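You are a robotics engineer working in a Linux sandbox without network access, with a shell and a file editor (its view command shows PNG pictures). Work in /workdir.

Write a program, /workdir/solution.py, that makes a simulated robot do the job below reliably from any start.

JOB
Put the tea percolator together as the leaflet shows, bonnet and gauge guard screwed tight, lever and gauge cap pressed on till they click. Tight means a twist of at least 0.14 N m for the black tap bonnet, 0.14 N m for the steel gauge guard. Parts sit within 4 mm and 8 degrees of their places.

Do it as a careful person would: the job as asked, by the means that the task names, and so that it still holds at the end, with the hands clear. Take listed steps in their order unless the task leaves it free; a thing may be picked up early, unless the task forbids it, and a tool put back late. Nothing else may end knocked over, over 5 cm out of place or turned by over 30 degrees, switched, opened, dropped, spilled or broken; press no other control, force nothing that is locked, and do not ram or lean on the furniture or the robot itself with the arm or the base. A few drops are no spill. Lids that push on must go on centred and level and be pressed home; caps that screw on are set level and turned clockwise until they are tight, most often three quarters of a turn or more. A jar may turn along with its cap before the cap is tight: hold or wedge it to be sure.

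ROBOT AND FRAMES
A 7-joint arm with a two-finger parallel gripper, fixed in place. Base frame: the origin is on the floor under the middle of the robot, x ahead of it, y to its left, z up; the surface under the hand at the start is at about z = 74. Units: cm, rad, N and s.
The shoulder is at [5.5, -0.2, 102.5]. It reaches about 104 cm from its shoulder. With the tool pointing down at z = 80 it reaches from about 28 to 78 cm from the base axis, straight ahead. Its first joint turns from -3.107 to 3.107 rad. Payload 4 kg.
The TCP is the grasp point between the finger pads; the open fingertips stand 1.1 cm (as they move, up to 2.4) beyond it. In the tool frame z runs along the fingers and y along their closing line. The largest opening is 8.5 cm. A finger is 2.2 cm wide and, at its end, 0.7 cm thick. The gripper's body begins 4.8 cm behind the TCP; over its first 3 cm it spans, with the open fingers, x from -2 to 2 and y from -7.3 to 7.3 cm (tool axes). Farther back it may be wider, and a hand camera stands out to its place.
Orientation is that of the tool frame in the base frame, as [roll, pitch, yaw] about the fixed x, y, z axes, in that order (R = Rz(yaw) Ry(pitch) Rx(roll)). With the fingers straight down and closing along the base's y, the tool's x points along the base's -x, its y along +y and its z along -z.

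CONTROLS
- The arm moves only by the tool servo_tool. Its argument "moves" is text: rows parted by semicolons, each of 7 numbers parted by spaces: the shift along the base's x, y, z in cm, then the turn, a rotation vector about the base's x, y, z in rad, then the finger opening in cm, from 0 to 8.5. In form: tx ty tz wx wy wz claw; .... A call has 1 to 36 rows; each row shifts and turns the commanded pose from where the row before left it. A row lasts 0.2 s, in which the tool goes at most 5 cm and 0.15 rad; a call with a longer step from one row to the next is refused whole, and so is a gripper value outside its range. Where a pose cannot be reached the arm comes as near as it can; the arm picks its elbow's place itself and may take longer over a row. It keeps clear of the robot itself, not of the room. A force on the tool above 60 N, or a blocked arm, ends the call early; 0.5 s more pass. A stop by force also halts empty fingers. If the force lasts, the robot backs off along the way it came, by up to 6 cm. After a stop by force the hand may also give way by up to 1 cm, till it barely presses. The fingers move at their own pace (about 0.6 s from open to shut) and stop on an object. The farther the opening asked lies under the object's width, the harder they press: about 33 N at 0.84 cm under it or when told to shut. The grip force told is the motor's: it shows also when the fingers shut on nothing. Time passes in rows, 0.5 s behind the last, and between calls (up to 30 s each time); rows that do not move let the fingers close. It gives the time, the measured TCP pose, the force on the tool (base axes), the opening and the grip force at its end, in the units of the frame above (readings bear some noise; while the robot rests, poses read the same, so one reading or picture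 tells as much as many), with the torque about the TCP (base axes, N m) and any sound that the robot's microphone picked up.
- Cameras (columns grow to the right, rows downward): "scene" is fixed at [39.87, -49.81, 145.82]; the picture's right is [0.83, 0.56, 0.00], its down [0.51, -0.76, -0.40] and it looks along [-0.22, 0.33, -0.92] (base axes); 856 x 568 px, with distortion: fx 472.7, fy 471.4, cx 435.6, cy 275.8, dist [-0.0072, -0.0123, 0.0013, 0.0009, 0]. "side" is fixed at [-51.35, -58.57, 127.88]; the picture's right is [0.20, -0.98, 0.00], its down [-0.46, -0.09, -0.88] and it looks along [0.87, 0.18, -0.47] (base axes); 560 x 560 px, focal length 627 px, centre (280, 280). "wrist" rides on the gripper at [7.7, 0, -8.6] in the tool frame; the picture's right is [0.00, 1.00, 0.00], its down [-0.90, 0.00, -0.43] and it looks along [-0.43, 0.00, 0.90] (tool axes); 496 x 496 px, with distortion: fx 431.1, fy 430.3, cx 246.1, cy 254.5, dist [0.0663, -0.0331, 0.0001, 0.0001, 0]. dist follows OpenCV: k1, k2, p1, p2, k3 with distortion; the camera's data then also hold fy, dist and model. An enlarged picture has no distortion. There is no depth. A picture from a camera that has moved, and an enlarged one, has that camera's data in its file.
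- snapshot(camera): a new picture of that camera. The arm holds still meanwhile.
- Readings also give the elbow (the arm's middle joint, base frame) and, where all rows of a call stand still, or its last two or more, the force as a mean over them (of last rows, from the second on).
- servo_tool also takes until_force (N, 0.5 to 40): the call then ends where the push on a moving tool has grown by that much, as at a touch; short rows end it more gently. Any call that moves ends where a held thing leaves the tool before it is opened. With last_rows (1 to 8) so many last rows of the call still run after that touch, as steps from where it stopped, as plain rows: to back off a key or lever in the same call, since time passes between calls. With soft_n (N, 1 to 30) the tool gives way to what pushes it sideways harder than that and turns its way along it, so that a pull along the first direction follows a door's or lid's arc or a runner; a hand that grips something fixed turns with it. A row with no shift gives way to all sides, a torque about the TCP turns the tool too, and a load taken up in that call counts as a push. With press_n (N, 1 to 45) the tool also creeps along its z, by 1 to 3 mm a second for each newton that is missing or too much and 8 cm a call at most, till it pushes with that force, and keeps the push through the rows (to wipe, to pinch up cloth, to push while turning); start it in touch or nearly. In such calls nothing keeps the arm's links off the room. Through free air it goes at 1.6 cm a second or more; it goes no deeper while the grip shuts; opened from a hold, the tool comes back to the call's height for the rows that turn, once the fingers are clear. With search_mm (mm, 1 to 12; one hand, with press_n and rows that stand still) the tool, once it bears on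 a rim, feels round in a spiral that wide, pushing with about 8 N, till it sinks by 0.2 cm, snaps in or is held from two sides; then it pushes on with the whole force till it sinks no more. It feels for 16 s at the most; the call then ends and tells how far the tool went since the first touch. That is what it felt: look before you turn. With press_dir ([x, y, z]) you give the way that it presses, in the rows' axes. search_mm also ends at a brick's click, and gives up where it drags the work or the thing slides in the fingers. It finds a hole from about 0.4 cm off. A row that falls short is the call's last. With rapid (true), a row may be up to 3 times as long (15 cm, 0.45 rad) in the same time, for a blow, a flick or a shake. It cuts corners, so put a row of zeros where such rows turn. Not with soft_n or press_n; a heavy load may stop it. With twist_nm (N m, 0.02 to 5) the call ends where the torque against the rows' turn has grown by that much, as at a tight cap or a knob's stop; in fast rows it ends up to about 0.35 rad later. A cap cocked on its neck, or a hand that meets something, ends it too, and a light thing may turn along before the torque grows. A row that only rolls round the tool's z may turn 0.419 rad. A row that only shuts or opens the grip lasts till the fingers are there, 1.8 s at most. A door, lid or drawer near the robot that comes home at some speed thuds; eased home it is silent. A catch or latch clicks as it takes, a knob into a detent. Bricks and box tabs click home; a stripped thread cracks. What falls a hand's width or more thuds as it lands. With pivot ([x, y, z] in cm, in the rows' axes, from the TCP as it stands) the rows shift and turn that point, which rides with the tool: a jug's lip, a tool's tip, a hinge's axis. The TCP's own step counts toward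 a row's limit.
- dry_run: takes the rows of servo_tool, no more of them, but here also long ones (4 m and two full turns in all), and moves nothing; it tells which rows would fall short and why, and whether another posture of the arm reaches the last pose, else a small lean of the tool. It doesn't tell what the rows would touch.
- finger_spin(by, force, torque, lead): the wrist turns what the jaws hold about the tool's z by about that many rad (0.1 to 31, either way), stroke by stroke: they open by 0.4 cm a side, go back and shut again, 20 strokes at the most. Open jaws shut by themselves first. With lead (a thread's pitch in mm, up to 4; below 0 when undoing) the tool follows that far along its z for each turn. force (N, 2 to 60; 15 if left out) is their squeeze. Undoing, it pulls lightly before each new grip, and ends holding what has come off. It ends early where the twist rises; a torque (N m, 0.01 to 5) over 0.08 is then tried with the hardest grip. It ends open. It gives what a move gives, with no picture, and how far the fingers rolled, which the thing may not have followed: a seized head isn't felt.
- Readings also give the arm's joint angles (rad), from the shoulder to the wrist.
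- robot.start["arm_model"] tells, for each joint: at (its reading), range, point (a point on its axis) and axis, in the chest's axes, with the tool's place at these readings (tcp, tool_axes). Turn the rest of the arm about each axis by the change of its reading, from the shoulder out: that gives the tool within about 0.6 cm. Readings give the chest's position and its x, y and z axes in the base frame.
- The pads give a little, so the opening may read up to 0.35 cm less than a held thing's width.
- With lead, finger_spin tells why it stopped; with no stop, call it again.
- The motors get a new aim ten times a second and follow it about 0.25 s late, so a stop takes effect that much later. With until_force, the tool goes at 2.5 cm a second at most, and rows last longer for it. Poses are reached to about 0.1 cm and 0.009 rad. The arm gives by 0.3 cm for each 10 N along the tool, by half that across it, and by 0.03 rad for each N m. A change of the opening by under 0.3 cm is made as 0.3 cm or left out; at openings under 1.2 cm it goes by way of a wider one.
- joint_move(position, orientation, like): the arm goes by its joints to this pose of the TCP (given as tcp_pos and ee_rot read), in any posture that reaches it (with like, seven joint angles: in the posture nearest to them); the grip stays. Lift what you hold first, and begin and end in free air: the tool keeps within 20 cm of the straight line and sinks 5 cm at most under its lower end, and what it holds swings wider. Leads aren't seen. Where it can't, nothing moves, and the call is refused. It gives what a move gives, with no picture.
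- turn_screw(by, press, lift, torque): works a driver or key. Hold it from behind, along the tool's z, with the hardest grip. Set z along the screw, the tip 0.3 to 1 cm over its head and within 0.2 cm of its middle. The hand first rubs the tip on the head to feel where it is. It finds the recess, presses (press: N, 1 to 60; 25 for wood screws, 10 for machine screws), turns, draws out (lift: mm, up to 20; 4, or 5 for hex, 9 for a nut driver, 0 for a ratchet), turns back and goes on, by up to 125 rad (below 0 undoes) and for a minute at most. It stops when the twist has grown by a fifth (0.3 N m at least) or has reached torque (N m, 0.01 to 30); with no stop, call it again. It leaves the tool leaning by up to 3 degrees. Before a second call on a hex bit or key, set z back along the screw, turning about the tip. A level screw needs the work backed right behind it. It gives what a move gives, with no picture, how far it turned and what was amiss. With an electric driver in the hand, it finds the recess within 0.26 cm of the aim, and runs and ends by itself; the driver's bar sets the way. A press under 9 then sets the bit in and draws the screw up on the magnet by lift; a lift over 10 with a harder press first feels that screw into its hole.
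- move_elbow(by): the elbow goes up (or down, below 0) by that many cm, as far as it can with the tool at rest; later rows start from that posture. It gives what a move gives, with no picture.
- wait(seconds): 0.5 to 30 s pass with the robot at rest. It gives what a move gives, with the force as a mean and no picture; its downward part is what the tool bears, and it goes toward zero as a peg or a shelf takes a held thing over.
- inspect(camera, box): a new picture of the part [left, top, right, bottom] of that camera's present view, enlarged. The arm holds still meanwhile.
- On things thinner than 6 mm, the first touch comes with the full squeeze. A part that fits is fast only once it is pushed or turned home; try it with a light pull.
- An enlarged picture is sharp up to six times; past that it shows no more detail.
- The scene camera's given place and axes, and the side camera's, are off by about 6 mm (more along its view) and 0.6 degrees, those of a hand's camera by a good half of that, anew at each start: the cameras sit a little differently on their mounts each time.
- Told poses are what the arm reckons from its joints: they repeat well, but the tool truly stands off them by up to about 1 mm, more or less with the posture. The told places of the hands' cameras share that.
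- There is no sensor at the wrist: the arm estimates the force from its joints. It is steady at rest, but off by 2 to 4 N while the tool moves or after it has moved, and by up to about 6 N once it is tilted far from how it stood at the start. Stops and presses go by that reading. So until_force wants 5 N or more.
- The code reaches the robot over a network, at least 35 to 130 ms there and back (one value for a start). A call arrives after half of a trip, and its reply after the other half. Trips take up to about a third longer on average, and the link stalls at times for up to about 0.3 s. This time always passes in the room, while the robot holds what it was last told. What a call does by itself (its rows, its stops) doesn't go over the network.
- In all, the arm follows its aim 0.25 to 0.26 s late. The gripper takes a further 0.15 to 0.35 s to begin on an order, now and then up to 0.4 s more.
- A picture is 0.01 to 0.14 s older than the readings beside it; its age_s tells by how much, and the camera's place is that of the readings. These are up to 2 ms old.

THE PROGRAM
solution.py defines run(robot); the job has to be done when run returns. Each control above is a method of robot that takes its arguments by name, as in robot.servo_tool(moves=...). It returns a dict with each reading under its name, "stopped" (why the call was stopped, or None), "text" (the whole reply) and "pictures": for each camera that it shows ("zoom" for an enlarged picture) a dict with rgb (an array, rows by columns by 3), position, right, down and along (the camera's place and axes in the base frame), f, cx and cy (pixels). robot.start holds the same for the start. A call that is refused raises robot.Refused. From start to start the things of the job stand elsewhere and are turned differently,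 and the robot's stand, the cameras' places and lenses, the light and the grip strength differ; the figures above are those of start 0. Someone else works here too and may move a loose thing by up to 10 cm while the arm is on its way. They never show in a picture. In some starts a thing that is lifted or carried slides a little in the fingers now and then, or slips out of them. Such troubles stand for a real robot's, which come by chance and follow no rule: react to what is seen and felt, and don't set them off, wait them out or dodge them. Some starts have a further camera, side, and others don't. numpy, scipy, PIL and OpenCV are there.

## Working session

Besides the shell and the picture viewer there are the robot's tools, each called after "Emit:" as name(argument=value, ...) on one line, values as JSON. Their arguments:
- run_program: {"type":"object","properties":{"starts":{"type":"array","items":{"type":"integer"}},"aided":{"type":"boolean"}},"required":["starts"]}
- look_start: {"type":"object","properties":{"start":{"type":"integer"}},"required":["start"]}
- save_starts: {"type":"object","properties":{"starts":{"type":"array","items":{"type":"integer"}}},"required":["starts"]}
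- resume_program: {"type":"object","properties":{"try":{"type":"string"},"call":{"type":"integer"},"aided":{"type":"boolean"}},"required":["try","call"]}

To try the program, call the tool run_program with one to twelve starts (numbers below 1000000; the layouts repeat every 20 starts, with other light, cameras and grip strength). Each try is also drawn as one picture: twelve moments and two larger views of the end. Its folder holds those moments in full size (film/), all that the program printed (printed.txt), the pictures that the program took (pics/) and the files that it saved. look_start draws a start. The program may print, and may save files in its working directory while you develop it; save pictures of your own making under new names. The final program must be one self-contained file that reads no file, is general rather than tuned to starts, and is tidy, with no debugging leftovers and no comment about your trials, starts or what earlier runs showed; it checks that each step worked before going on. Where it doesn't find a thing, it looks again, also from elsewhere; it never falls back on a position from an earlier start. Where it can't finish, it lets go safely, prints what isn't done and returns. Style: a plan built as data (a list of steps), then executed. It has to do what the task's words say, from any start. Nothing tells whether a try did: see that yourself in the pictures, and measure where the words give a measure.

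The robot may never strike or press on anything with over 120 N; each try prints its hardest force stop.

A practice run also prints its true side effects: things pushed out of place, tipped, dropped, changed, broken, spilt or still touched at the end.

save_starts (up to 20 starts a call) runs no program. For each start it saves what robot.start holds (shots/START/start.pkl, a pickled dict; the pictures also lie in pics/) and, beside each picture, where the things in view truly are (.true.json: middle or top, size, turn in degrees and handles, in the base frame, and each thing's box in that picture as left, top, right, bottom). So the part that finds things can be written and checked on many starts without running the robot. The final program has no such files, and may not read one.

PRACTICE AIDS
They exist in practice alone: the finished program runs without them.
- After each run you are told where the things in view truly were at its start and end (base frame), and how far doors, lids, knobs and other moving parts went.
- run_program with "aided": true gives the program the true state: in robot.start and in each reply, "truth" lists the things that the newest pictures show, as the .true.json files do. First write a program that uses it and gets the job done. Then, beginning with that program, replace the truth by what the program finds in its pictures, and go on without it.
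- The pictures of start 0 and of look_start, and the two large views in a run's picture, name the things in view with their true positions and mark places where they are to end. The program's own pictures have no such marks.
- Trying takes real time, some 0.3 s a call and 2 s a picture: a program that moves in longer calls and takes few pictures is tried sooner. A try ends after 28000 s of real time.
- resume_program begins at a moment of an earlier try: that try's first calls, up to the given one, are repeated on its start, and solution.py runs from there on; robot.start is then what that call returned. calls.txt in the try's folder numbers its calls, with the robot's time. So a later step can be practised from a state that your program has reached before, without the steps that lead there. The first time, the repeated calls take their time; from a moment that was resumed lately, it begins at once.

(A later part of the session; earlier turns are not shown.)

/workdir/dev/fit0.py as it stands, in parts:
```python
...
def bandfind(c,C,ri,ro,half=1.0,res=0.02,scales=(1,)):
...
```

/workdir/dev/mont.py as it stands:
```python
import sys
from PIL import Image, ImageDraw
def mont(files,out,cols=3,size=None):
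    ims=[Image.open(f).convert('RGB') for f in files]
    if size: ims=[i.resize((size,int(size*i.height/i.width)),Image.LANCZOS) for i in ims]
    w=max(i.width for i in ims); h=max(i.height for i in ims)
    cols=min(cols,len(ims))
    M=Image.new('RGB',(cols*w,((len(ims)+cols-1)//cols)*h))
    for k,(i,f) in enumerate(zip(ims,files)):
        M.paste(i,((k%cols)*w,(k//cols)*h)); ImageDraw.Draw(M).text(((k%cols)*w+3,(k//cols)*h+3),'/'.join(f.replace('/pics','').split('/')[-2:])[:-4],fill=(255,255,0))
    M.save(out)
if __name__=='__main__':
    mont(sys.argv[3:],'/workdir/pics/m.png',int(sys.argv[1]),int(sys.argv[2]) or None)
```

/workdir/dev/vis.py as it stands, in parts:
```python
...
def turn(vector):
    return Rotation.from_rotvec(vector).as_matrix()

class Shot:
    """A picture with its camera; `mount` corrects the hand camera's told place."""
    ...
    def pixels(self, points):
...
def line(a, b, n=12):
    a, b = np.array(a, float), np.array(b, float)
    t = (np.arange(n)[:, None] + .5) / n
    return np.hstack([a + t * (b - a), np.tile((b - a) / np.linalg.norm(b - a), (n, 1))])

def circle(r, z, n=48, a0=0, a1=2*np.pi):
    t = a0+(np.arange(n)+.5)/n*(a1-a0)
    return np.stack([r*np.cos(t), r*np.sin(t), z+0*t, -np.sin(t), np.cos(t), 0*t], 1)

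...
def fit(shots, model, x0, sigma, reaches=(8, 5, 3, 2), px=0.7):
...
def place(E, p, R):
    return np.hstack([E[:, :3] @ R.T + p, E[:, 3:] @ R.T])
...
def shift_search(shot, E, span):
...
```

View /workdir/pics/m.png

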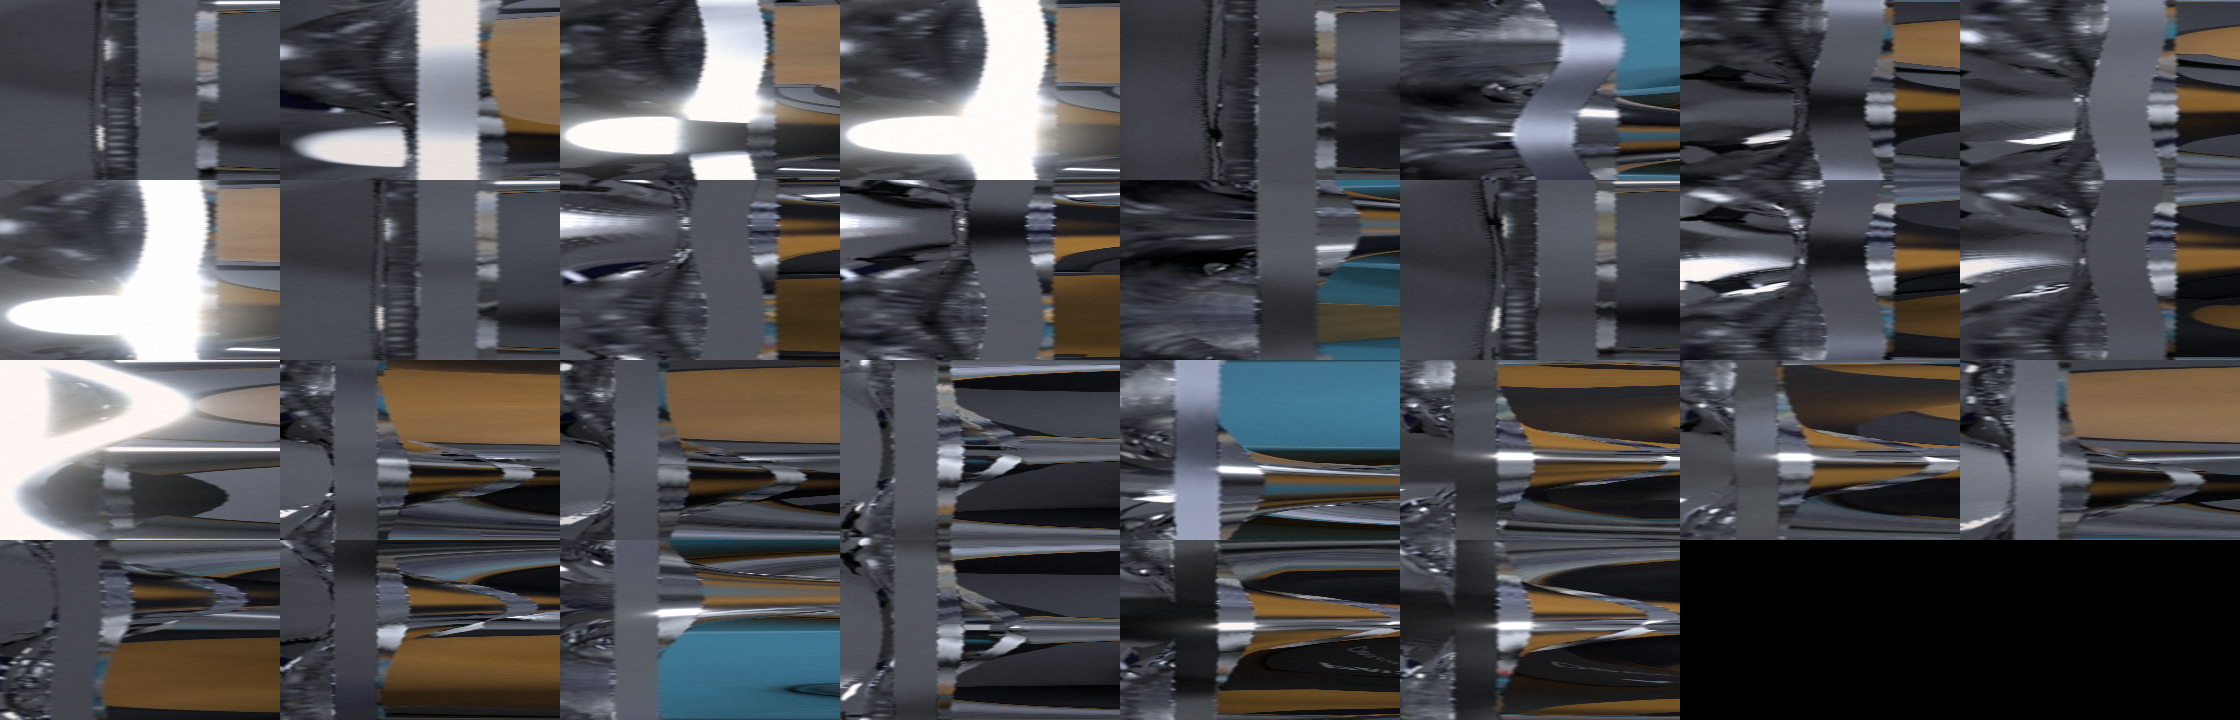

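```bash
cd /workdir/dev; cat > t5.py <<'E'
from vis import *
import pickle
np.set_printoptions(suppress=True,linewidth=200)
for st in (1,3):
  S=pickle.load(open(f'/workdir/runs/005_start{st}/shots.pkl','rb'))
  for s in S:
    if s['tag']=='tap': print(st,np.round(s['R'].T@(s['position']-s['p']),3),np.round(s['R'].T@s['along'],4),np.round(s['R'].T@s['right'],4),np.round(s['R'][:,0],2))
for i in range(20):
    s=pickle.load(open(f'/workdir/shots/{i}/start.pkl','rb')); c=s['pictures']['wrist']; R=Rotation.from_euler('xyz',s['ee_rot']).as_matrix()
    print(i,np.round(R.T@(c['position']-s['tcp_pos']),2),np.round(R.T@c['along'],3),c['f'],c['cx'],c['cy'],c['rgb'].shape,s['pictures']['scene']['rgb'].shape,s['pictures']['scene']['f'],s['pictures']['scene'].get('model'),s['joint angles'],np.round(np.array(s['arm_model']['tcp'])+s['chest position']-s['tcp_pos'],2),s['arm_model']['point'][0])
E
python3 t5.py
```

```text
1 [ 7.871 -0.148 -8.677] [-0.4291 -0.0007  0.9033] [-0.0002  1.      0.0007] [ 0.91 -0.    0.42]
1 [ 7.622 -0.191 -8.769] [-0.431  -0.0005  0.9023] [-0.      0.9999  0.0005] [ 0.5  -0.87  0.  ]
1 [ 7.539 -0.127 -8.762] [-0.4299 -0.0009  0.9029] [-0.0003  1.      0.0009] [-0. -1.  0.]
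1 [ 7.51  -0.148 -8.77 ] [-0.4306 -0.0012  0.9026] [-0.0013  1.      0.0007] [ 0. -1.  0.]
1 [ 7.618 -0.156 -8.774] [-0.4318  0.0009  0.902 ] [ 0.0013  1.     -0.0004] [-0.   -0.91  0.42]
1 [ 7.506 -0.142 -8.685] [-0.4302 -0.0001  0.9028] [-0.0012  1.     -0.0004] [ 0.   -0.9  -0.43]
1 [ 7.43  0.07 -8.69] [-0.4302  0.0012  0.9027] [ 0.0003  1.0001 -0.0012] [-0.77 -0.64 -0.  ]
1 [ 7.425  0.039 -8.737] [-0.429   0.0009  0.9033] [-0.0005  1.     -0.0012] [-0.77 -0.64 -0.01]
1 [ 7.514 -0.143 -8.742] [-0.4303  0.0002  0.9027] [-0.0007  1.     -0.0006] [ 0. -1. -0.]
1 [ 7.851 -0.155 -8.665] [-0.4297 -0.0004  0.9029] [-0.0015  1.     -0.0002] [0.91 0.   0.42]
1 [ 7.84   0.143 -8.76 ] [-0.4293  0.0005  0.9032] [-0.      1.     -0.0007] [-0.  1.  0.]
1 [ 7.823  0.112 -8.736] [-0.4293  0.0003  0.9032] [ 0.0002  1.     -0.0003] [ 0.  1. -0.]
1 [ 7.759  0.145 -8.801] [-0.4294 -0.0004  0.9031] [-0.0001  1.      0.0004] [-0.    0.91 -0.42]
1 [ 7.868  0.138 -8.678] [-0.4325  0.0016  0.9017] [-0.0008  1.     -0.0022] [-0.01  0.9   0.43]
1 [ 7.679  0.219 -8.761] [-0.4295 -0.0006  0.903 ] [-0.0008  1.      0.0003] [-0.77  0.64 -0.  ]
1 [ 7.662  0.235 -8.708] [-0.4301 -0.0001  0.9028] [0.0011 0.9999 0.0005] [-0.77  0.64 -0.  ]
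3 [ 7.753  0.089 -8.722] [-0.4282 -0.0004  0.9037] [0.0002 1.     0.0006] [ 0.64 -0.64  0.42]
3 [ 7.828 -0.001 -8.706] [-0.4289  0.001   0.9034] [ 0.0016  1.0001 -0.0004] [-0.26 -0.97 -0.  ]
3 [ 7.762 -0.055 -8.737] [-0.429  -0.001   0.9033] [0.0016 1.     0.0019] [-0.7  -0.71  0.  ]
3 [ 7.84  -0.054 -8.716] [-0.43    0.0001  0.9028] [0.0009 1.     0.0003] [-0.7  -0.71  0.  ]
3 [ 7.807 -0.064 -8.653] [-0.4301  0.0002  0.9028] [ 0.0003  1.     -0.0002] [-0.64 -0.64  0.42]
3 [ 7.778 -0.069 -8.746] [-0.4305  0.0003  0.9026] [0.001  1.     0.0001] [-0.64 -0.64 -0.43]
3 [ 7.721 -0.161 -8.695] [-0.431   0.0013  0.9024] [ 0.0014  1.0001 -0.0008] [-1.    0.09 -0.  ]
3 [ 7.715 -0.141 -8.698] [-0.4306 -0.0001  0.9026] [-0.0002  1.0001  0.    ] [-1.    0.08 -0.  ]
3 [ 7.789 -0.08  -8.715] [-0.4294  0.0005  0.9031] [ 0.0005  1.     -0.0003] [-0.7  -0.71 -0.  ]
3 [ 7.777  0.124 -8.67 ] [-0.429   0.0008  0.9033] [ 0.0005  1.     -0.0006] [ 0.64 -0.64  0.42]
3 [ 7.562  0.068 -8.685] [-0.4302  0.0014  0.9028] [ 0.0008  1.     -0.0012] [ 0.7   0.71 -0.  ]
3 [ 7.545  0.056 -8.69 ] [-0.4301  0.0009  0.9027] [-0.0006  1.     -0.0013] [0.7  0.71 0.  ]
3 [ 7.555  0.028 -8.627] [-0.4311  0.001   0.9023] [ 0.0006  1.     -0.0008] [ 0.64  0.64 -0.42]
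3 [ 7.589  0.07  -8.787] [-0.4294  0.0007  0.9031] [ 0.0003  1.     -0.0006] [0.64 0.64 0.42]
3 [ 7.54  -0.104 -8.725] [-0.4305  0.0012  0.9026] [ 0.0011  1.     -0.0008] [-0.09  1.    0.  ]
3 [ 7.525 -0.042 -8.775] [-0.4299  0.0009  0.9029] [ 0.0013  1.     -0.0003] [-0.09  1.   -0.  ]
0 [ 7.84  0.14 -8.73] [-0.431  0.001  0.902] 431.1 246.1 254.5 (496, 496, 3) (568, 856, 3) 472.7 radial [-1.138, 0.082, 0.033, 1.531, -0.002, 1.532, -1.97] [ 0.03  0.01 -0.01] [6.0, 0.0, -12.84]
1 [ 7.55  0.13 -8.75] [-0.43   0.001  0.903] 431.1 246.1 254.5 (496, 496, 3) (568, 856, 3) 382.7 radial [-0.028, 0.288, -0.691, 1.408, 0.183, 1.51, 2.487] [-0.    0.    0.01] [6.0, 0.0, -12.84]
2 [ 7.83 -0.06 -8.71] [-0.429 -0.001  0.903] 431.1 246.1 254.5 (496, 496, 3) (568, 856, 3) 374.0 radial [-1.121, 0.291, 0.042, 1.443, -0.012, 1.405, -1.979] [-0.02 -0.01  0.01] [6.0, 0.0, -12.84]
3 [ 7.73 -0.12 -8.69] [-0.431 -0.001  0.902] 431.1 246.1 254.5 (496, 496, 3) (568, 856, 3) 453.2 radial [-1.045, 0.278, -0.005, 1.443, 0.002, 1.419, -2.103] [ 0.01 -0.01  0.  ] [6.0, 0.0, -12.84]
4 [ 7.68  0.17 -8.75] [-0.43   0.001  0.903] 431.1 246.1 254.5 (496, 496, 3) (568, 856, 3) 387.0 radial [-0.737, 0.26, 0.286, 1.4, -0.073, 1.491, -2.124] [0.01 0.01 0.  ] [6.0, 0.0, -12.84]
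5 [ 7.69  0.14 -8.69] [-0.43  -0.002  0.903] 431.1 246.1 254.5 (496, 496, 3) (568, 856, 3) 462.9 radial [0.054, 0.321, 0.611, 1.433, -0.183, 1.445, -2.585] [ 0.   -0.03  0.  ] [6.0, 0.0, -12.84]
6 [ 7.62 -0.15 -8.73] [-0.43  -0.001  0.903] 431.1 246.1 254.5 (496, 496, 3) (568, 856, 3) 396.8 radial [-0.094, 0.52, -0.763, 1.171, 0.351, 1.576, 2.546] [0.   0.   0.01] [6.0, 0.0, -12.84]
7 [ 7.46 -0.06 -8.72] [-0.43  -0.002  0.903] 431.1 246.1 254.5 (496, 496, 3) (568, 856, 3) 384.5 radial [-0.012, 0.222, 0.513, 1.389, -0.108, 1.557, -2.625] [ 0.02 -0.02 -0.02] [6.0, 0.0, -12.84]
8 [ 7.78 -0.19 -8.76] [-0.432 -0.     0.902] 431.1 246.1 254.5 (496, 496, 3) (568, 856, 3) 413.8 radial [-0.606, 0.264, 0.443, 1.381, -0.112, 1.522, -2.1] [0.   0.   0.02] [6.0, 0.0, -12.84]
9 [ 7.87 -0.08 -8.71] [-0.432  0.001  0.902] 431.1 246.1 254.5 (496, 496, 3) (568, 856, 3) 426.0 radial [-1.061, 0.278, -0.009, 1.417, 0.003, 1.447, -2.089] [-0.03  0.    0.  ] [6.0, 0.0, -12.84]
10 [ 7.81 -0.13 -8.73] [-0.429 -0.001  0.903] 431.1 246.1 254.5 (496, 496, 3) (568, 856, 3) 425.5 radial [-1.213, 0.255, 0.01, 1.621, -0.002, 1.265, -1.918] [ 0.01 -0.02 -0.01] [6.0, 0.0, -12.84]
11 [ 7.82  0.01 -8.54] [-0.428  0.     0.904] 431.1 246.1 254.5 (496, 496, 3) (568, 856, 3) 365.2 radial [-0.768, 0.36, 0.068, 1.401, -0.023, 1.381, -2.306] [-0.05 -0.01 -0.04] [6.0, 0.0, -12.84]
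12 [ 7.5   0.09 -8.75] [-0.429  0.001  0.903] 431.1 246.1 254.5 (496, 496, 3) (568, 856, 3) 456.8 radial [-0.524, 0.428, -1.161, 1.499, 0.393, 1.471, 2.499] [-0.01  0.   -0.03] [6.0, 0.0, -12.84]
13 [ 7.77 -0.17 -8.73] [-0.43   0.     0.903] 431.1 246.1 254.5 (496, 496, 3) (568, 856, 3) 391.7 radial [-0.138, 0.464, 0.569, 1.292, -0.248, 1.454, -2.456] [ 0.02 -0.02 -0.01] [6.0, 0.0, -12.84]
14 [ 7.78  0.13 -8.71] [-0.431  0.001  0.902] 431.1 246.1 254.5 (496, 496, 3) (568, 856, 3) 385.1 radial [-0.915, 0.517, -1.553, 1.438, 0.518, 1.677, 2.566] [ 0.    0.01 -0.01] [6.0, 0.0, -12.84]
15 [ 7.7  -0.15 -8.71] [-0.428 -0.     0.904] 431.1 246.1 254.5 (496, 496, 3) (568, 856, 3) 347.0 radial [-0.379, 0.438, 0.461, 1.33, -0.192, 1.417, -2.313] [-0.03 -0.03 -0.01] [6.0, 0.0, -12.84]
16 [ 7.76 -0.16 -8.71] [-0.431  0.001  0.902] 431.1 246.1 254.5 (496, 496, 3) (568, 856, 3) 382.3 radial [-1.079, 0.344, 0.002, 1.401, 0.0, 1.396, -2.061] [ 0.   -0.02  0.  ] [6.0, 0.0, -12.84]
17 [ 7.53 -0.13 -8.71] [-0.432  0.001  0.902] 431.1 246.1 254.5 (496, 496, 3) (568, 856, 3) 350.8 radial [-0.791, 0.606, -1.55, 1.454, 0.606, 1.655, 2.445] [ 0.01 -0.02  0.  ] [6.0, 0.0, -12.84]
18 [ 7.65  0.18 -8.71] [-0.431  0.     0.903] 431.1 246.1 254.5 (496, 496, 3) (568, 856, 3) 380.7 radial [-0.543, 0.593, -1.162, 1.48, 0.543, 1.426, 2.508] [ 0.01  0.01 -0.01] [6.0, 0.0, -12.84]
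19 [ 7.5   0.01 -8.74] [-0.43  -0.     0.903] 431.1 246.1 254.5 (496, 496, 3) (568, 856, 3) 472.5 radial [-0.723, 0.433, -1.412, 1.503, 0.428, 1.564, 2.464] [-0.02  0.01  0.02] [6.0, 0.0, -12.84]
```

```bash
cd /workdir/dev; cat > t6.py <<'E'
from vis import *
import pickle
np.set_printoptions(suppress=True,linewidth=200)
X=np.load('padfit.npy')[:18].reshape(3,6)
def band(s,C,ri,ro):
    from fit0 import bandfind
    c=dict(position=s.eye,right=s.axes[:,0],down=s.axes[:,1],along=s.axes[:,2],f=s.focal[0],cx=s.centre[0],cy=s.centre[1],rgb=s.rgb)
    return bandfind(c,C,ri,ro,half=.6,res=.012)[1]
for k,st in enumerate((1,3,17)):
  S=pickle.load(open(f'/workdir/runs/005_start{st}/shots.pkl','rb'))
  Q=turn(X[k,3:]).T; mount=(-Q@X[k,:3],Q)
  f=Shot(S[4],S[4]['p'],S[4]['R'],mount); f0=Shot(S[4]); meye=f.R.T@(f.eye-f.p); max_=f.R.T@f.axes; print('mount',np.round(meye,3),np.round(max_[:,2],4))
  c0,yaw={1:([39.5,9],0),3:([30.7,-39.2],-np.pi/4),17:([39.5,-6],0)}[st]
  U=lambda x,y,z:np.array([*c0,0])+turn([0,0,yaw])@[x,y,z]
  for tag,C,radii in (('tap',U(-10.85,0,86.4),(1.18,1.58)),('gauge',U(-4.8,0,86),(.765,.987))):
   for mode in 'AB':
    out=[]
    for j,d in enumerate([d for d in S if d['tag']==tag]):
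        s=Shot(d)
        if mode=='A': R=d['R']; p=d['p']
        else:
            R=s.axes@f0.axes.T@f.R; p=s.eye-R@[7.69,0,-8.72]
        s.eye=p+R@meye; s.axes=R@max_
        def model(x,s): return place(np.vstack([circle(radii[0],0,72),circle(radii[1],0,72)]),x[:3],np.eye(3))
        x=band(s,C,*radii)
        x,e=fit([s],model,x,[.3,.3,.001],(3,2))
        out.append(np.r_[(turn([0,0,-yaw])@(x[:3]-U(0,0,0)))[:2],turn([0,0,-yaw])@(s.eye-C)])
    out=np.array(out); n=len(out)
    A=np.zeros((2*n,3)); A[:n,0]=1; A[n:,1]=1; A[:n,2]=out[:,2]/out[:,4]; A[n:,2]=out[:,3]/out[:,4]; b=np.r_[out[:,0],out[:,1]]
    sol=least_squares(lambda x:A@x-b,[0,0,0],loss='soft_l1',f_scale=.03); print(st,tag,mode,np.round(sol.x,3),'res',np.round(sol.fun*100).astype(int), np.round(np.median(abs(sol.fun)),3))
E
python3 t6.py
```

```text
mount [ 7.581 -0.203 -8.547] [-0.4278  0.0056  0.9039]
1 tap A [-11.007  -0.028   0.233] res [ -1  -4  -1   2  -2  -2  -2   3  -2  -2   5   0   0   3   2   6  -1   3  -2   3   2 -12   5   1   2  -2  -6   0   6  -9   1  -5] 0.022
1 tap B [-10.87    0.149   0.165] res [-7  2  0  0 -1 -2 -1  4  0 -4  1  2 -1 -2  4  4  1 -3  4 -3  6  0  0 -1  2  1 -5  1 10 -2  0 -5] 0.016
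1 gauge A [-4.889 -0.016  0.182] res [ -1   0   3  -3  -1  -6   0  -1   4  -6  -2   5   6   4   8   1   2   4  -9   7  -1   0  -4  -1   1 -13  -1  -1] 0.024
1 gauge B [-4.772  0.149  0.113] res [-1  0  3 -1 -2  1  3  0  0 -2 -2 -3  3  3  7  4  1  6 -6  0 -4  0 -3  0  5 -6  0 -4] 0.024
mount [ 7.442 -0.1   -8.053] [-0.4291 -0.0037  0.9032]
3 tap A [-10.908  -0.013   0.247] res [-1 -2  2  1 -3  0 -1  2 -3  0  3  1 -1  2 -3  4  1  2 -1 -3 -1  0 -1  2  5 -5 -4  3  2  2  0 -6] 0.022
3 tap B [-10.844  -0.137   0.173] res [-2  3  4  4  1  2  0  3  1 -2 -5  0 -2 -2 -1 -5  0  3 -4 -1 -3  2 -3  0  4  2 -4  3  2  4 -1 -7] 0.025
3 gauge A [-4.787 -0.014  0.2  ] res [ 0 -1  0 -2  2  0  1 -1  3 -3 -3  3 -1  3  0  0 -2  0  3  0 -1  1 -1  0  2  2 -1 -1] 0.011
3 gauge B [-4.754 -0.144  0.11 ] res [ 3  0  3  1  6  3  2  2 -5 -5 -6 -2 -3 -6  5 -5  1 -3  7 -3 -2  1  0  0  2  5  0 -4] 0.031
mount [ 7.422 -0.119 -8.135] [-0.4325  0.0009  0.9016]
17 tap A [-11.032   0.028   0.234] res [ -3   4  -2  -1  -3  -5  -5  -2  -3   2   4   3   3   0   5   5   0  -4   3   0   4   3   0   0  -2  -1 -10   2   6  -4   0  -2] 0.026
17 tap B [-10.871  -0.099   0.15 ] res [ -1  -1   0   1  -7  -4  -7  -3 -10  -5   5   5   4   5   9   8   0   1   4   2   6   0  -2   2  -3  -7  -2  -3   8  -2   1  -1] 0.034
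17 gauge A [-4.924  0.032  0.187] res [ 2 -3 -3  5 -9 -5 -8 -2  4  4  3  0  9  0  1  5  1  6 -2  2 -2  0 -6 -1  1 -3 -3  3] 0.029
17 gauge B [-4.784 -0.101  0.099] res [ -3  -1   1  -4  -8  -7  -8 -10   5   5   6   6  14   6   6   2   3   4  -7   0   0  -2   0  -4   1  -3  -1   1] 0.041
```

```bash
cd /workdir/dev; cat > t7.py <<'E'
from vis import *
import pickle
np.set_printoptions(suppress=True,linewidth=200)
X=np.load('padfit.npy')[:18].reshape(3,6)
from fit0 import bandfind
def band(s,C,ri,ro):
    c=dict(position=s.eye,right=s.axes[:,0],down=s.axes[:,1],along=s.axes[:,2],f=s.focal[0],cx=s.centre[0],cy=s.centre[1],rgb=s.rgb)
    return bandfind(c,C,ri,ro,half=.6,res=.012)[1]
obs=[]
for k,st in enumerate((1,3,17)):
  S=pickle.load(open(f'/workdir/runs/005_start{st}/shots.pkl','rb'))
  Q=turn(X[k,3:]).T; mount=(-Q@X[k,:3],Q)
  f=Shot(S[4],S[4]['p'],S[4]['R'],mount); meye=f.R.T@(f.eye-f.p); max_=f.R.T@f.axes
  c0,yaw={1:([39.5,9],0),3:([30.7,-39.2],-np.pi/4),17:([39.5,-6],0)}[st]
  U=lambda x,y,z:np.array([*c0,0])+turn([0,0,yaw])@[x,y,z]
  for ti,(tag,C,radii) in enumerate((('tap',U(-11,0,86.17),(1.19,1.595)),('gauge',U(-4.9,0,85.8),(.775,1.0)))):
    for j,d in enumerate([d for d in S if d['tag']==tag]):
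        s=Shot(d); R=d['R']; p=d['p']; s.eye=p+R@meye; s.axes=R@max_
        def model(x,s): return place(np.vstack([circle(radii[0],0,72),circle(radii[1],0,72)]),x[:3],np.eye(3))
        x,e=fit([s],model,band(s,C,*radii),[.3,.3,.3],(3,2,2))
        obs.append((k,ti,R,s.eye,x,C))
def res(x):
    o=[]
    for k,ti,R,eye,P,C in obs:
        T=C+np.r_[x[8+4*k+2*ti:10+4*k+2*ti],x[6+ti]+x[20+k]]
        e=eye+R@x[:3]; Pm=e+R@turn(x[3:6]*.01)@R.T@(P-eye); v=(P-eye)/np.linalg.norm(P-eye); d=Pm-T
        o.append(d-v*(d@v)*.75)
    return np.r_[np.concatenate(o),x[20:]*.5]
r=least_squares(res,np.zeros(23),loss='soft_l1',f_scale=.03); print(np.round(r.x,3),np.median(abs(r.fun)))
print(np.round(np.sqrt(np.diag(np.linalg.inv(r.jac.T@r.jac)))*.03,3))
E
python3 t7.py
```

```text
[-0.016  0.016 -0.042 -0.195  0.024  0.449  0.02   0.052 -0.015 -0.016  0.    -0.041  0.058 -0.063  0.046 -0.104 -0.037  0.035 -0.025 -0.004  0.004 -0.001 -0.003] 0.01581651497412868
[0.017 0.019 0.026 0.19  0.076 0.399 0.04  0.04  0.009 0.01  0.013 0.03  0.011 0.011 0.024 0.023 0.01  0.01  0.014 0.031 0.036 0.036 0.036]
```

```bash
cd /workdir/dev; cat > arm1.py <<'E'
import time, pickle
def about_z(a): return turn([0, 0, a])
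def tool(az, lean=0.0):
    return about_z(az) @ turn([0, lean, 0]) @ np.diag([1., -1, -1])
def wrap(a): return (a + np.pi) % (2 * np.pi) - np.pi
EYE0=np.array([7.69,0,-8.72]); AX0=turn([0,-np.arcsin(.43),0])@np.array([[0,-1,0],[1,0,0],[0,0,1.]])
def pads(width):
    g=width/2+.017; z0={5:-1.65,8:-2.647,9:-2.647,2:-1.334}[round(width)]; L=3.409; th=.661; rub=.154; hw=1.1
    E=[]
    for s in (1,-1):
        for y in (g+rub,g+th): E.append(line([hw,s*y,z0+.1],[hw,s*y,z0+L-.4],16))
        E.append(line([hw,s*(g+.05),z0+L],[hw,s*(g+th-.05),z0+L],8))
        E.append(line([hw,s*(g+.2),z0],[hw,s*(g+th-.05),z0],8))
        E.append(line([-hw,s*g,z0+.9],[-hw,s*g,z0+L-.4],16))
    return np.vstack(E)
class Arm:
    def __init__(s,robot):
        s.robot=robot; s.take(robot.start); s.w=8.5; s.cp,s.cR=s.p,s.R; s.shots=[]; s.eye,s.axes=EYE0,AX0
        s.model=robot.start['arm_model']
    def take(s,r):
        if 'tcp_pos' in r:
            s.p=np.array(r['tcp_pos']); s.R=Rotation.from_euler('xyz',r['ee_rot']).as_matrix(); s.last=r; s.q=np.array(r['joint angles'])
        return r
    def rows(s,p,R,w,v=4.0,om=0.14):
        d=np.array(p)-s.cp; rv=Rotation.from_matrix(R@s.cR.T).as_rotvec()
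        n=int(max(1,np.ceil(np.linalg.norm(d)/v),np.ceil(np.linalg.norm(rv)/om)))
        return [[*(d/n),*(rv/n),w]]*n
    def send(s,rows,**k):
        for i in range(0,len(rows),36):
            r=s.take(s.robot.servo_tool(moves='; '.join(' '.join('%.4f'%x for x in row) for row in rows[i:i+36]),**k))
            for row in rows[i:i+36]:
                s.cp=s.cp+row[:3]; s.cR=turn(row[3:6])@s.cR
            if r['stopped'] or k: print('STOP',r['stopped'],[l for l in r['text'].split('\n') if l.split(':')[0] not in ('clock','tcp_pos','ee_rot','contact_force','moment','width','gripper_force','joint angles','elbow','chest position','chest axes',"joints allow a turn about the tool's z of")]); s.cp,s.cR=s.p,s.R; break
        return r
    def log(s,n,p,R):
        r=s.last
        print(n,np.round(p,2),'err',np.round(s.p-p,2),np.round(Rotation.from_matrix(s.R@R.T).as_rotvec(),3),'F',r['contact_force'],'M',r['moment'],'w',r['width'],r['gripper_force'],'q',np.round(s.q,2),'t',r['clock'])
    def go(s,p,R=None,w=None,v=4.0,**k):
        R=s.cR if R is None else R
        if w is not None: s.w=w
        r=s.send(s.rows(p,R,s.w,v),**k); s.log('go',p,R)
        return r
    def fk(s,q):
        m=s.model; p=np.array(m['tcp']); R=np.array(m['tool_axes']).T
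        for i in range(6,-1,-1):
            Q=turn(np.array(m['axis'][i])*(q[i]-m['at'][i])); o=np.array(m['point'][i]); p=o+Q@(p-o); R=Q@R
        return p+s.robot.start['chest position'],R
    def ik(s,p,R):
        w=p-R[:,2]*31; az=np.arctan2(w[1],w[0]-6); q7=wrap(np.arctan2(R[1,0],R[0,0])-az)
        q0=np.array([az,.3,0,1.7,0,1.15,q7]); lim=np.array(s.model['range'])+[.06,-.06]
        def res(q):
            a,A=s.fk(q); return np.r_[a-p,Rotation.from_matrix(A@R.T).as_rotvec()*30,.05*(q-q0)*[1,.1,1,.1,.5,.1,.1]]
        r=least_squares(res,np.clip(q0,lim[:,0]+.01,lim[:,1]-.01),bounds=lim.T); return r.x,np.linalg.norm(r.fun[:6])
    def jump(s,p,R):
        q,e=s.ik(np.array(p,float),R); t=time.time()
        r=s.take(s.robot.joint_move(position=[float(x) for x in p],orientation=Rotation.from_matrix(R).as_euler('xyz').tolist(),like=q.tolist()))
        s.cp,s.cR=np.array(p,float),R; s.log('jump %.1f %s %.2f'%(time.time()-t,np.round(q,2),e),p,R); return r
    def shot(s,pic,tag):
        c=Shot(pic); c.p,c.R,c.w=s.p,s.R,s.last['width']; c.eye=s.p+s.R@s.eye; c.axes=s.R@s.axes
        s.shots.append(dict(pic,tag=tag,p=s.p,R=s.R,w=c.w,position=c.eye,right=c.axes[:,0],down=c.axes[:,1],along=c.axes[:,2])); return c
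    def snap(s,tag=''):
        return s.shot(s.robot.snapshot(camera='wrist')['pictures']['wrist'],tag)
    def zoom(s,P,size,cam='wrist',tag=''):
        c=Shot(s.robot.start['pictures'][cam])
        if cam=='wrist': c.eye=s.p+s.R@s.eye; c.axes=s.R@s.axes
        u=c.pixels(np.array(P,float)); h=max(42,0.5*size*c.focal[0]/((np.array(P)-c.eye)@c.axes[:,2]))
        H,W=c.rgb.shape[:2]; h=min(h,H/2); u=np.clip(u,[h,h],[W-h,H-h])
        z=s.robot.inspect(camera=cam,box=[int(u[0]-h),int(u[1]-h),int(u[0]+h),int(u[1]+h)])['pictures']['zoom']
        if cam=='wrist': return s.shot(z,tag)
        s.shots.append(dict(z,tag=tag,p=s.p,R=s.R,w=s.last['width'])); return Shot(z)
    def calibrate(s):
        sh=[]
        for w in (5,8.5):
            s.go(s.cp,w=w); s.go(s.cp)
            sh+=[s.zoom(s.p+s.R@[1.1,k*(w/2+.3),0.3-(w>6)*.6],5,tag='fing') for k in (1,-1)]
        def model(x,c): return place(place(pads(c.w),x[:3],turn(x[3:6])),c.p,c.R)
        x=np.zeros(6); best=(-1,)
        for dv in np.arange(-1.2,1.21,.15):
            x[:3]=dv*np.array([-.55,0,.83]); r=[shift_search(c,model(x,c),70) for c in sh[:2]]
            sc=r[0][1]+r[1][1]-np.abs(r[0][0]-r[1][0]).sum()*.01
            if sc>best[0]: best=(sc,x[:3]+s.axes[:,:2]@(r[0][0]+r[1][0])/2*11.3/sh[0].focal[0])
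        x[:3]=best[1]; x,e=fit(sh[:2],model,x,[.5,.5,.5,.006,.006,.006],(12,8,5)); x,e=fit(sh,model,x,[.5,.5,.5,.006,.006,.006],(6,3,2))
        Q=turn(x[3:]).T; s.eye=Q@(s.eye-x[:3]); s.axes=Q@s.axes
        print('calib',np.round(s.eye,3),np.round(s.axes[:,2],4),round(best[0],2),[round(np.median(abs(r[w>.3])),2) for r,w in e])
    def view(s,P,az,tilt,dist,jump=True):
        R=tool(az,tilt); p=np.array(P)-R@(s.eye+dist*s.axes[:,2])
        return s.jump(p,R) if jump else s.go(p,R)
    def save(s): pickle.dump(s.shots,open('shots.pkl','wb'))
np.set_printoptions(suppress=True,linewidth=200)
E
cat vis.py arm1.py > ../solution.py; cat >> ../solution.py <<'E'
def run(robot):
    a=Arm(robot); d=np.radians
    a.jump([42,-15,110],tool(d(-90))); a.calibrate()
    print(a.last['text'])
    for az in (0,90,180-10):
        a.jump([36,-12,100],tool(d(az)))
        for w in (8.5,1.5):
            a.go(a.cp,w=w); a.go(a.cp); a.zoom(a.p+[0,0,10],30,cam='side',tag='hand')
    a.go(a.cp,w=8.5)
    for n,P,sz,az,tilt in (('cup',[54.5,-9,75.9],5,-60,25),('bonnet',[54,-16.5,75.8],6,-40,25),('lever',[54.2,-23,77.5],8,-80,25),('lever',[54.2,-23,77.5],8,0,15),('seal',[54.2,-29.3,75.2],3,-90,30),
        ('cap',[37.5,-29.2,75.9],5,-90,30),('stem',[29.8,-27,80.8],15,-90,35),('guard',[37.5,-22.5,78.9],10,-60,30),('tube',[29.5,-16,78.7],10,-90,0),('plunger',[29.5,-10,77.2],7,-60,0),('pan',[44,-13.5,75.4],13,-90,-20)):
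        a.go([*a.cp[:2],max(100,a.cp[2])])
        a.view(P,d(az),d(tilt),32); a.zoom(P,sz,tag=n)
    a.go([*a.cp[:2],112])
    a.jump([40,37,110],tool(d(90)))
    for n,P,sz,az,tilt in (('lid',[35,37,76.8],18,90,30),('lid',[35,37,76.8],18,90,-20),('basket',[52.5,44,76.4],12,110,20),('basket',[52.5,44,76.4],12,90,-20),('cover',[52.5,30,75.7],12,130,25),('cover',[52.5,30,75.7],12,90,-20)):
        a.view(P,d(az),d(tilt),32); a.zoom(P,sz,tag=n)
    a.save()
E
```

```text
(no output)
```

Emit:
run_program(starts=[1])

```text
start 1: the program crashed; ended at 69 s after 36 calls; force stops 0; side effects: none; picture: runs/006_start1/film.png
truly, at the start (base frame, cm): tea percolator middle [39.5, 9.0, 85.2], turned -90.0 degrees; white valve cup middle [54.5, -9.0, 75.9], turned -90.0 degrees; brass plunger middle [29.5, -10.0, 77.2], turned -90.0 degrees; orange gauge seal middle [54.2, -29.3, 75.2], turned -90.0 degrees; clear gauge tube middle [29.5, -16.0, 78.7], turned -90.0 degrees; steel riser stem middle [29.8, -27.0, 80.8], turned -90.0 degrees; steel tea basket middle [52.5, 44.0, 76.4], turned -90.0 degrees; steel basket cover middle [52.5, 30.0, 75.7], turned -90.0 degrees; percolator lid middle [35.0, 37.0, 76.8], turned -90.0 degrees; grey drip pan middle [44.0, -13.5, 75.4], turned -90.0 degrees; black tap bonnet middle [54.0, -16.5, 75.8], turned -90.0 degrees; red tap lever middle [54.2, -23.0, 77.5], turned -90.0 degrees; steel gauge guard middle [37.5, -22.5, 78.9], turned -90.0 degrees; blue gauge cap middle [37.5, -29.2, 75.9], turned -90.0 degrees; teal parts tray middle [42.0, 37.0, 74.7], turned -90.0 degrees
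truly, at the end (base frame, cm): tea percolator middle [39.5, 9.0, 85.2], turned -90.0 degrees; white valve cup middle [54.5, -9.0, 75.9], turned -90.0 degrees; brass plunger middle [29.5, -10.0, 77.2], turned -90.0 degrees; orange gauge seal middle [54.2, -29.3, 75.2], turned -90.0 degrees; clear gauge tube middle [29.5, -16.0, 78.7], turned -90.0 degrees; steel riser stem middle [29.8, -27.0, 80.8], turned -90.0 degrees; steel tea basket middle [52.5, 44.0, 76.4], turned -90.0 degrees; steel basket cover middle [52.5, 30.0, 75.7], turned -90.0 degrees; percolator lid middle [35.0, 37.0, 76.8], turned -90.0 degrees; grey drip pan middle [44.0, -13.5, 75.4], turned -90.0 degrees; black tap bonnet middle [54.0, -16.5, 75.8], turned -90.0 degrees; red tap lever middle [54.2, -23.0, 77.5], turned -90.0 degrees; steel gauge guard middle [37.5, -22.5, 78.9], turned -90.0 degrees; blue gauge cap middle [37.5, -29.2, 75.9], turned -90.0 degrees; teal parts tray middle [42.0, -19.0, 75.1], turned -90.0 degrees; striped towel middle [58.4, -48.1, 75.5], its own corners [[71.4, -44.6, 74.1], [46.3, -37.9, 74.1], [46.6, -58.6, 74.1], [71.8, -57.3, 74.4]], 34% lying open
 t 52.5
go [ 36. -12. 100.] err [-0.01 -0.02  0.03] [ 0.001 -0.002  0.002] F [-0.8, 1.3, 1.7] M [-0.25, -0.14, 0.0] w 8.51 0.0 q [-0.29  0.09  0.1   1.92 -0.01  1.13 -2.91] t 54.0
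go [ 36. -12. 100.] err [-0.01 -0.02  0.03] [ 0.001 -0.002  0.002] F [-0.7, 1.3, 1.7] M [-0.25, -0.16, -0.03] w 8.51 0.0 q [-0.29  0.09  0.1   1.92 -0.01  1.13 -2.91] t 54.7
go [ 36. -12. 100.] err [-0.01 -0.02  0.03] [ 0.001 -0.002  0.002] F [-0.8, 1.3, 1.7] M [-0.24, -0.17, -0.01] w 1.52 0.0 q [-0.29  0.09  0.1   1.92 -0.01  1.13 -2.91] t 56.6
go [ 36. -12. 100.] err [-0.01 -0.02  0.03] [ 0.001 -0.002  0.002] F [-0.7, 1.3, 1.7] M [-0.25, -0.14, -0.01] w 1.52 0.2 q [-0.29  0.09  0.1   1.92 -0.01  1.13 -2.91] t 57.4
go [ 36. -12. 100.] err [-0.01 -0.02  0.03] [ 0.001 -0.002  0.002] F [-0.8, 1.2, 1.6] M [-0.23, -0.17, -0.01] w 8.49 0.1 q [-0.29  0.09  0.1   1.92 -0.01  1.13 -2.91] t 58.8
go [ 36. -12. 100.] err [-0.01 -0.02  0.03] [ 0.001 -0.002  0.002] F [-0.8, 1.3, 1.5] M [-0.26, -0.16, -0.02] w 8.49 0.2 q [-0.29  0.09  0.1   1.92 -0.01  1.13 -2.91] t 59.6
jump 2.4 [-0.49  1.17 -0.04  0.37 -0.21  1.96 -0.62] 0.00 [ 61.57 -21.32  91.74] err [ 0.01 -0.   -0.03] [ 0.002  0.003 -0.001] F [1.4, -0.9, 0.8] M [0.22, 0.1, 0.3] w 8.49 0.1 q [-0.5   1.18 -0.09  0.35 -0.17  1.97 -0.64] t 67.0
go [ 61.57 -21.32 100.  ] err [-0.15 -0.12 -3.57] [-0.006 -0.022 -0.011] F [1.9, 0.5, 0.9] M [0.05, 0.24, 0.28] w 8.49 0.1 q [-0.51  1.15 -0.16  0.27 -0.13  2.06 -0.68] t 68.9
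Traceback (most recent call last):
  File "solution.py", line 203, in run
    a.view(P,d(az),d(tilt),32); a.zoom(P,sz,tag=n)
    ~~~~~~^^^^^^^^^^^^^^^^^^^^
  File "solution.py", line 188, in view
    return s.jump(p,R) if jump else s.go(p,R)
           ~~~~~~^^^^^
  File "solution.py", line 157, in jump
    r=s.take(s.robot.joint_move(position=[float(x) for x in p],orientation=Rotation.from_matrix(R).as_euler('xyz').tolist(),like=q.tolist()))
             ~~~~~~~~~~~~~~~~~~^^^^^^^^^^^^^^^^^^^^^^^^^^^^^^^^^^^^^^^^^^^^^^^^^^^^^^^^^^^^^^^^^^^^^^^^^^^^^^^^^^^^^^^^^^^^^^^^^^^^^^^^^^^^^
Refused: it found no way there; nothing moved
```

```bash
cd /workdir; grep -E "jump|calib" runs/006_start1/printed.txt | cut -c1-220 | head; F=($(ls runs/006_start1/pics/*.png | grep -v 000_)); python3 dev/mont.py 3 0 ${F[@]:4:6}
```

```text
jump 4.1 [-0.4   0.18  0.    1.48 -0.    1.48 -1.17] 0.00 [ 42 -15 110] err [ 0.02  0.01 -0.03] [ 0.    -0.002  0.004] F [1.0, 1.9, 1.9] M [-0.23, 0.23, 0.01] w 8.51 0.0 q [-0.38  0.18  0.03  1.48 -0.    1.48 -1.16] t 11
calib [ 7.599 -0.192 -8.522] [-0.4304  0.0048  0.9026] 1.75 [np.float64(0.29), np.float64(0.5), np.float64(0.29), np.float64(0.23)]
jump 1.7 [-0.38  0.09  0.    1.92 -0.    1.13  0.38] 0.00 [ 36 -12 100] err [0.01 0.01 0.  ] [-0.002  0.002  0.004] F [1.3, 0.4, 1.4] M [-0.03, 0.24, 0.12] w 8.51 0.0 q [-0.41  0.09 -0.03  1.92  0.01  1.13  0.38] t 23.1
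jump 1.3 [-0.38  0.09  0.    1.92 -0.    1.13  1.96] 0.00 [ 36 -12 100] err [ 0.03 -0.04  0.02] [-0.002 -0.004  0.002] F [1.1, 0.1, 1.7] M [-0.08, 0.09, 0.06] w 1.47 0.0 q [-0.39  0.09 -0.01  1.92  0.    1.13  1.96] t 32
jump 4.1 [-0.38  0.09  0.    1.92 -0.    1.13 -2.93] 0.00 [ 36 -12 100] err [-0.01 -0.02  0.03] [ 0.001 -0.002  0.002] F [-0.8, 1.3, 1.7] M [-0.24, -0.16, 0.0] w 1.47 0.0 q [-0.29  0.09  0.1   1.92 -0.01  1.13 -2.91] t 5
jump 2.4 [-0.49  1.17 -0.04  0.37 -0.21  1.96 -0.62] 0.00 [ 61.57 -21.32  91.74] err [ 0.01 -0.   -0.03] [ 0.002  0.003 -0.001] F [1.4, -0.9, 0.8] M [0.22, 0.1, 0.3] w 8.49 0.1 q [-0.5   1.18 -0.09  0.35 -0.17  1.97 -0.6
    return s.jump(p,R) if jump else s.go(p,R)
  File "solution.py", line 157, in jump
```

View /workdir/pics/m.png

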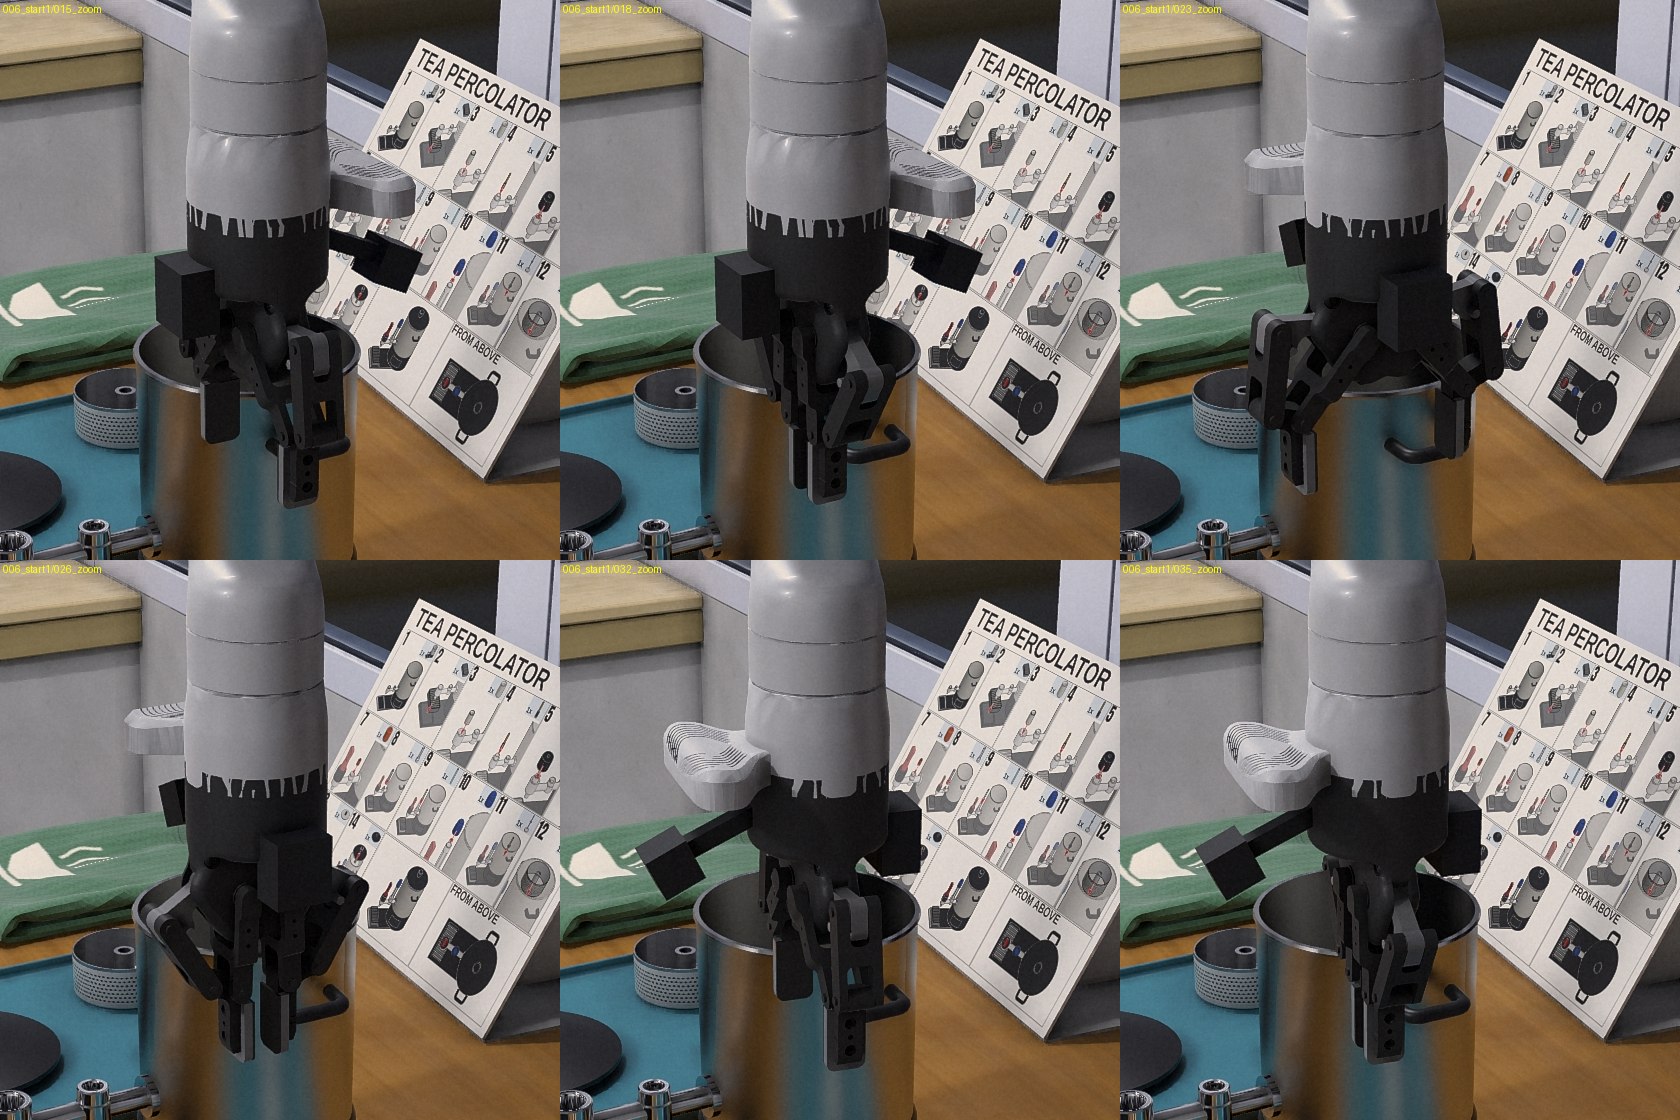

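```bash
cd /workdir/dev; sed -i "s/^        print(n,np.round(p,2)/        print(file=LOG,flush=True,*(n,np.round(p,2)/; s/'t',r\['clock'\])$/'t',r['clock']))/" arm1.py; echo "LOG=open('log.txt','w')" >> arm1.py
cat vis.py arm1.py > ../solution.py; cat >> ../solution.py <<'E'
def run(robot):
    a=Arm(robot); d=np.radians
    a.jump([42,-15,110],tool(d(-90))); a.calibrate()
    eye=robot.start['pictures']['side']['position']; M=np.array([30,-18,108.]); v=(M-eye)/np.linalg.norm(M-eye); z=np.array([0,0,-1.])+v*v[2]; z/=np.linalg.norm(z)
    for R in (np.array([np.cross(v,z),v,z]).T,np.array([v,np.cross(z,v),z]).T):
        a.jump(M+8*z,R)
        for w in (8.5,3,1.2):
            a.go(a.cp,w=w); a.go(a.cp); a.zoom(M,26,cam='side',tag='hand')
    a.go(a.cp,w=8.5)
    for n,P,sz,az,tilt in (('cup',[54.5,-9,75.9],5,-80,25),('bonnet',[54,-16.5,75.8],6,180-45,25),('lever',[54.2,-23,77.5],8,-110,25),('lever',[54.2,-23,77.5],8,-175,10),('seal',[54.2,-29.3,75.2],3,-120,25),
        ('cap',[37.5,-29.2,75.9],5,-90,30),('stem',[29.8,-27,80.8],15,-90,35),('guard',[37.5,-22.5,78.9],10,-60,30),('tube',[29.5,-16,78.7],10,-90,0),('plunger',[29.5,-10,77.2],7,-60,0),('pan',[44,-13.5,75.4],13,-90,-20)):
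        if n=='bonnet': az,tilt=-100,25
        try: a.view(P,d(az),d(tilt),32); a.zoom(P,sz,tag=n)
        except robot.Refused as e: print(n,e)
    a.go([*a.cp[:2],112])
    a.jump([40,37,110],tool(d(90)))
    for n,P,sz,az,tilt in (('lid',[35,37,76.8],18,110,30),('lid',[35,37,76.8],18,90,-20),('basket',[52.5,44,76.4],12,150,20),('basket',[52.5,44,76.4],12,90,-20),('cover',[52.5,30,75.7],12,130,25),('cover',[52.5,30,75.7],12,90,-20)):
        try: a.view(P,d(az),d(tilt),32); a.zoom(P,sz,tag=n)
        except robot.Refused as e: print(n,e)
    a.save()
E
```

```text
(no output)
```

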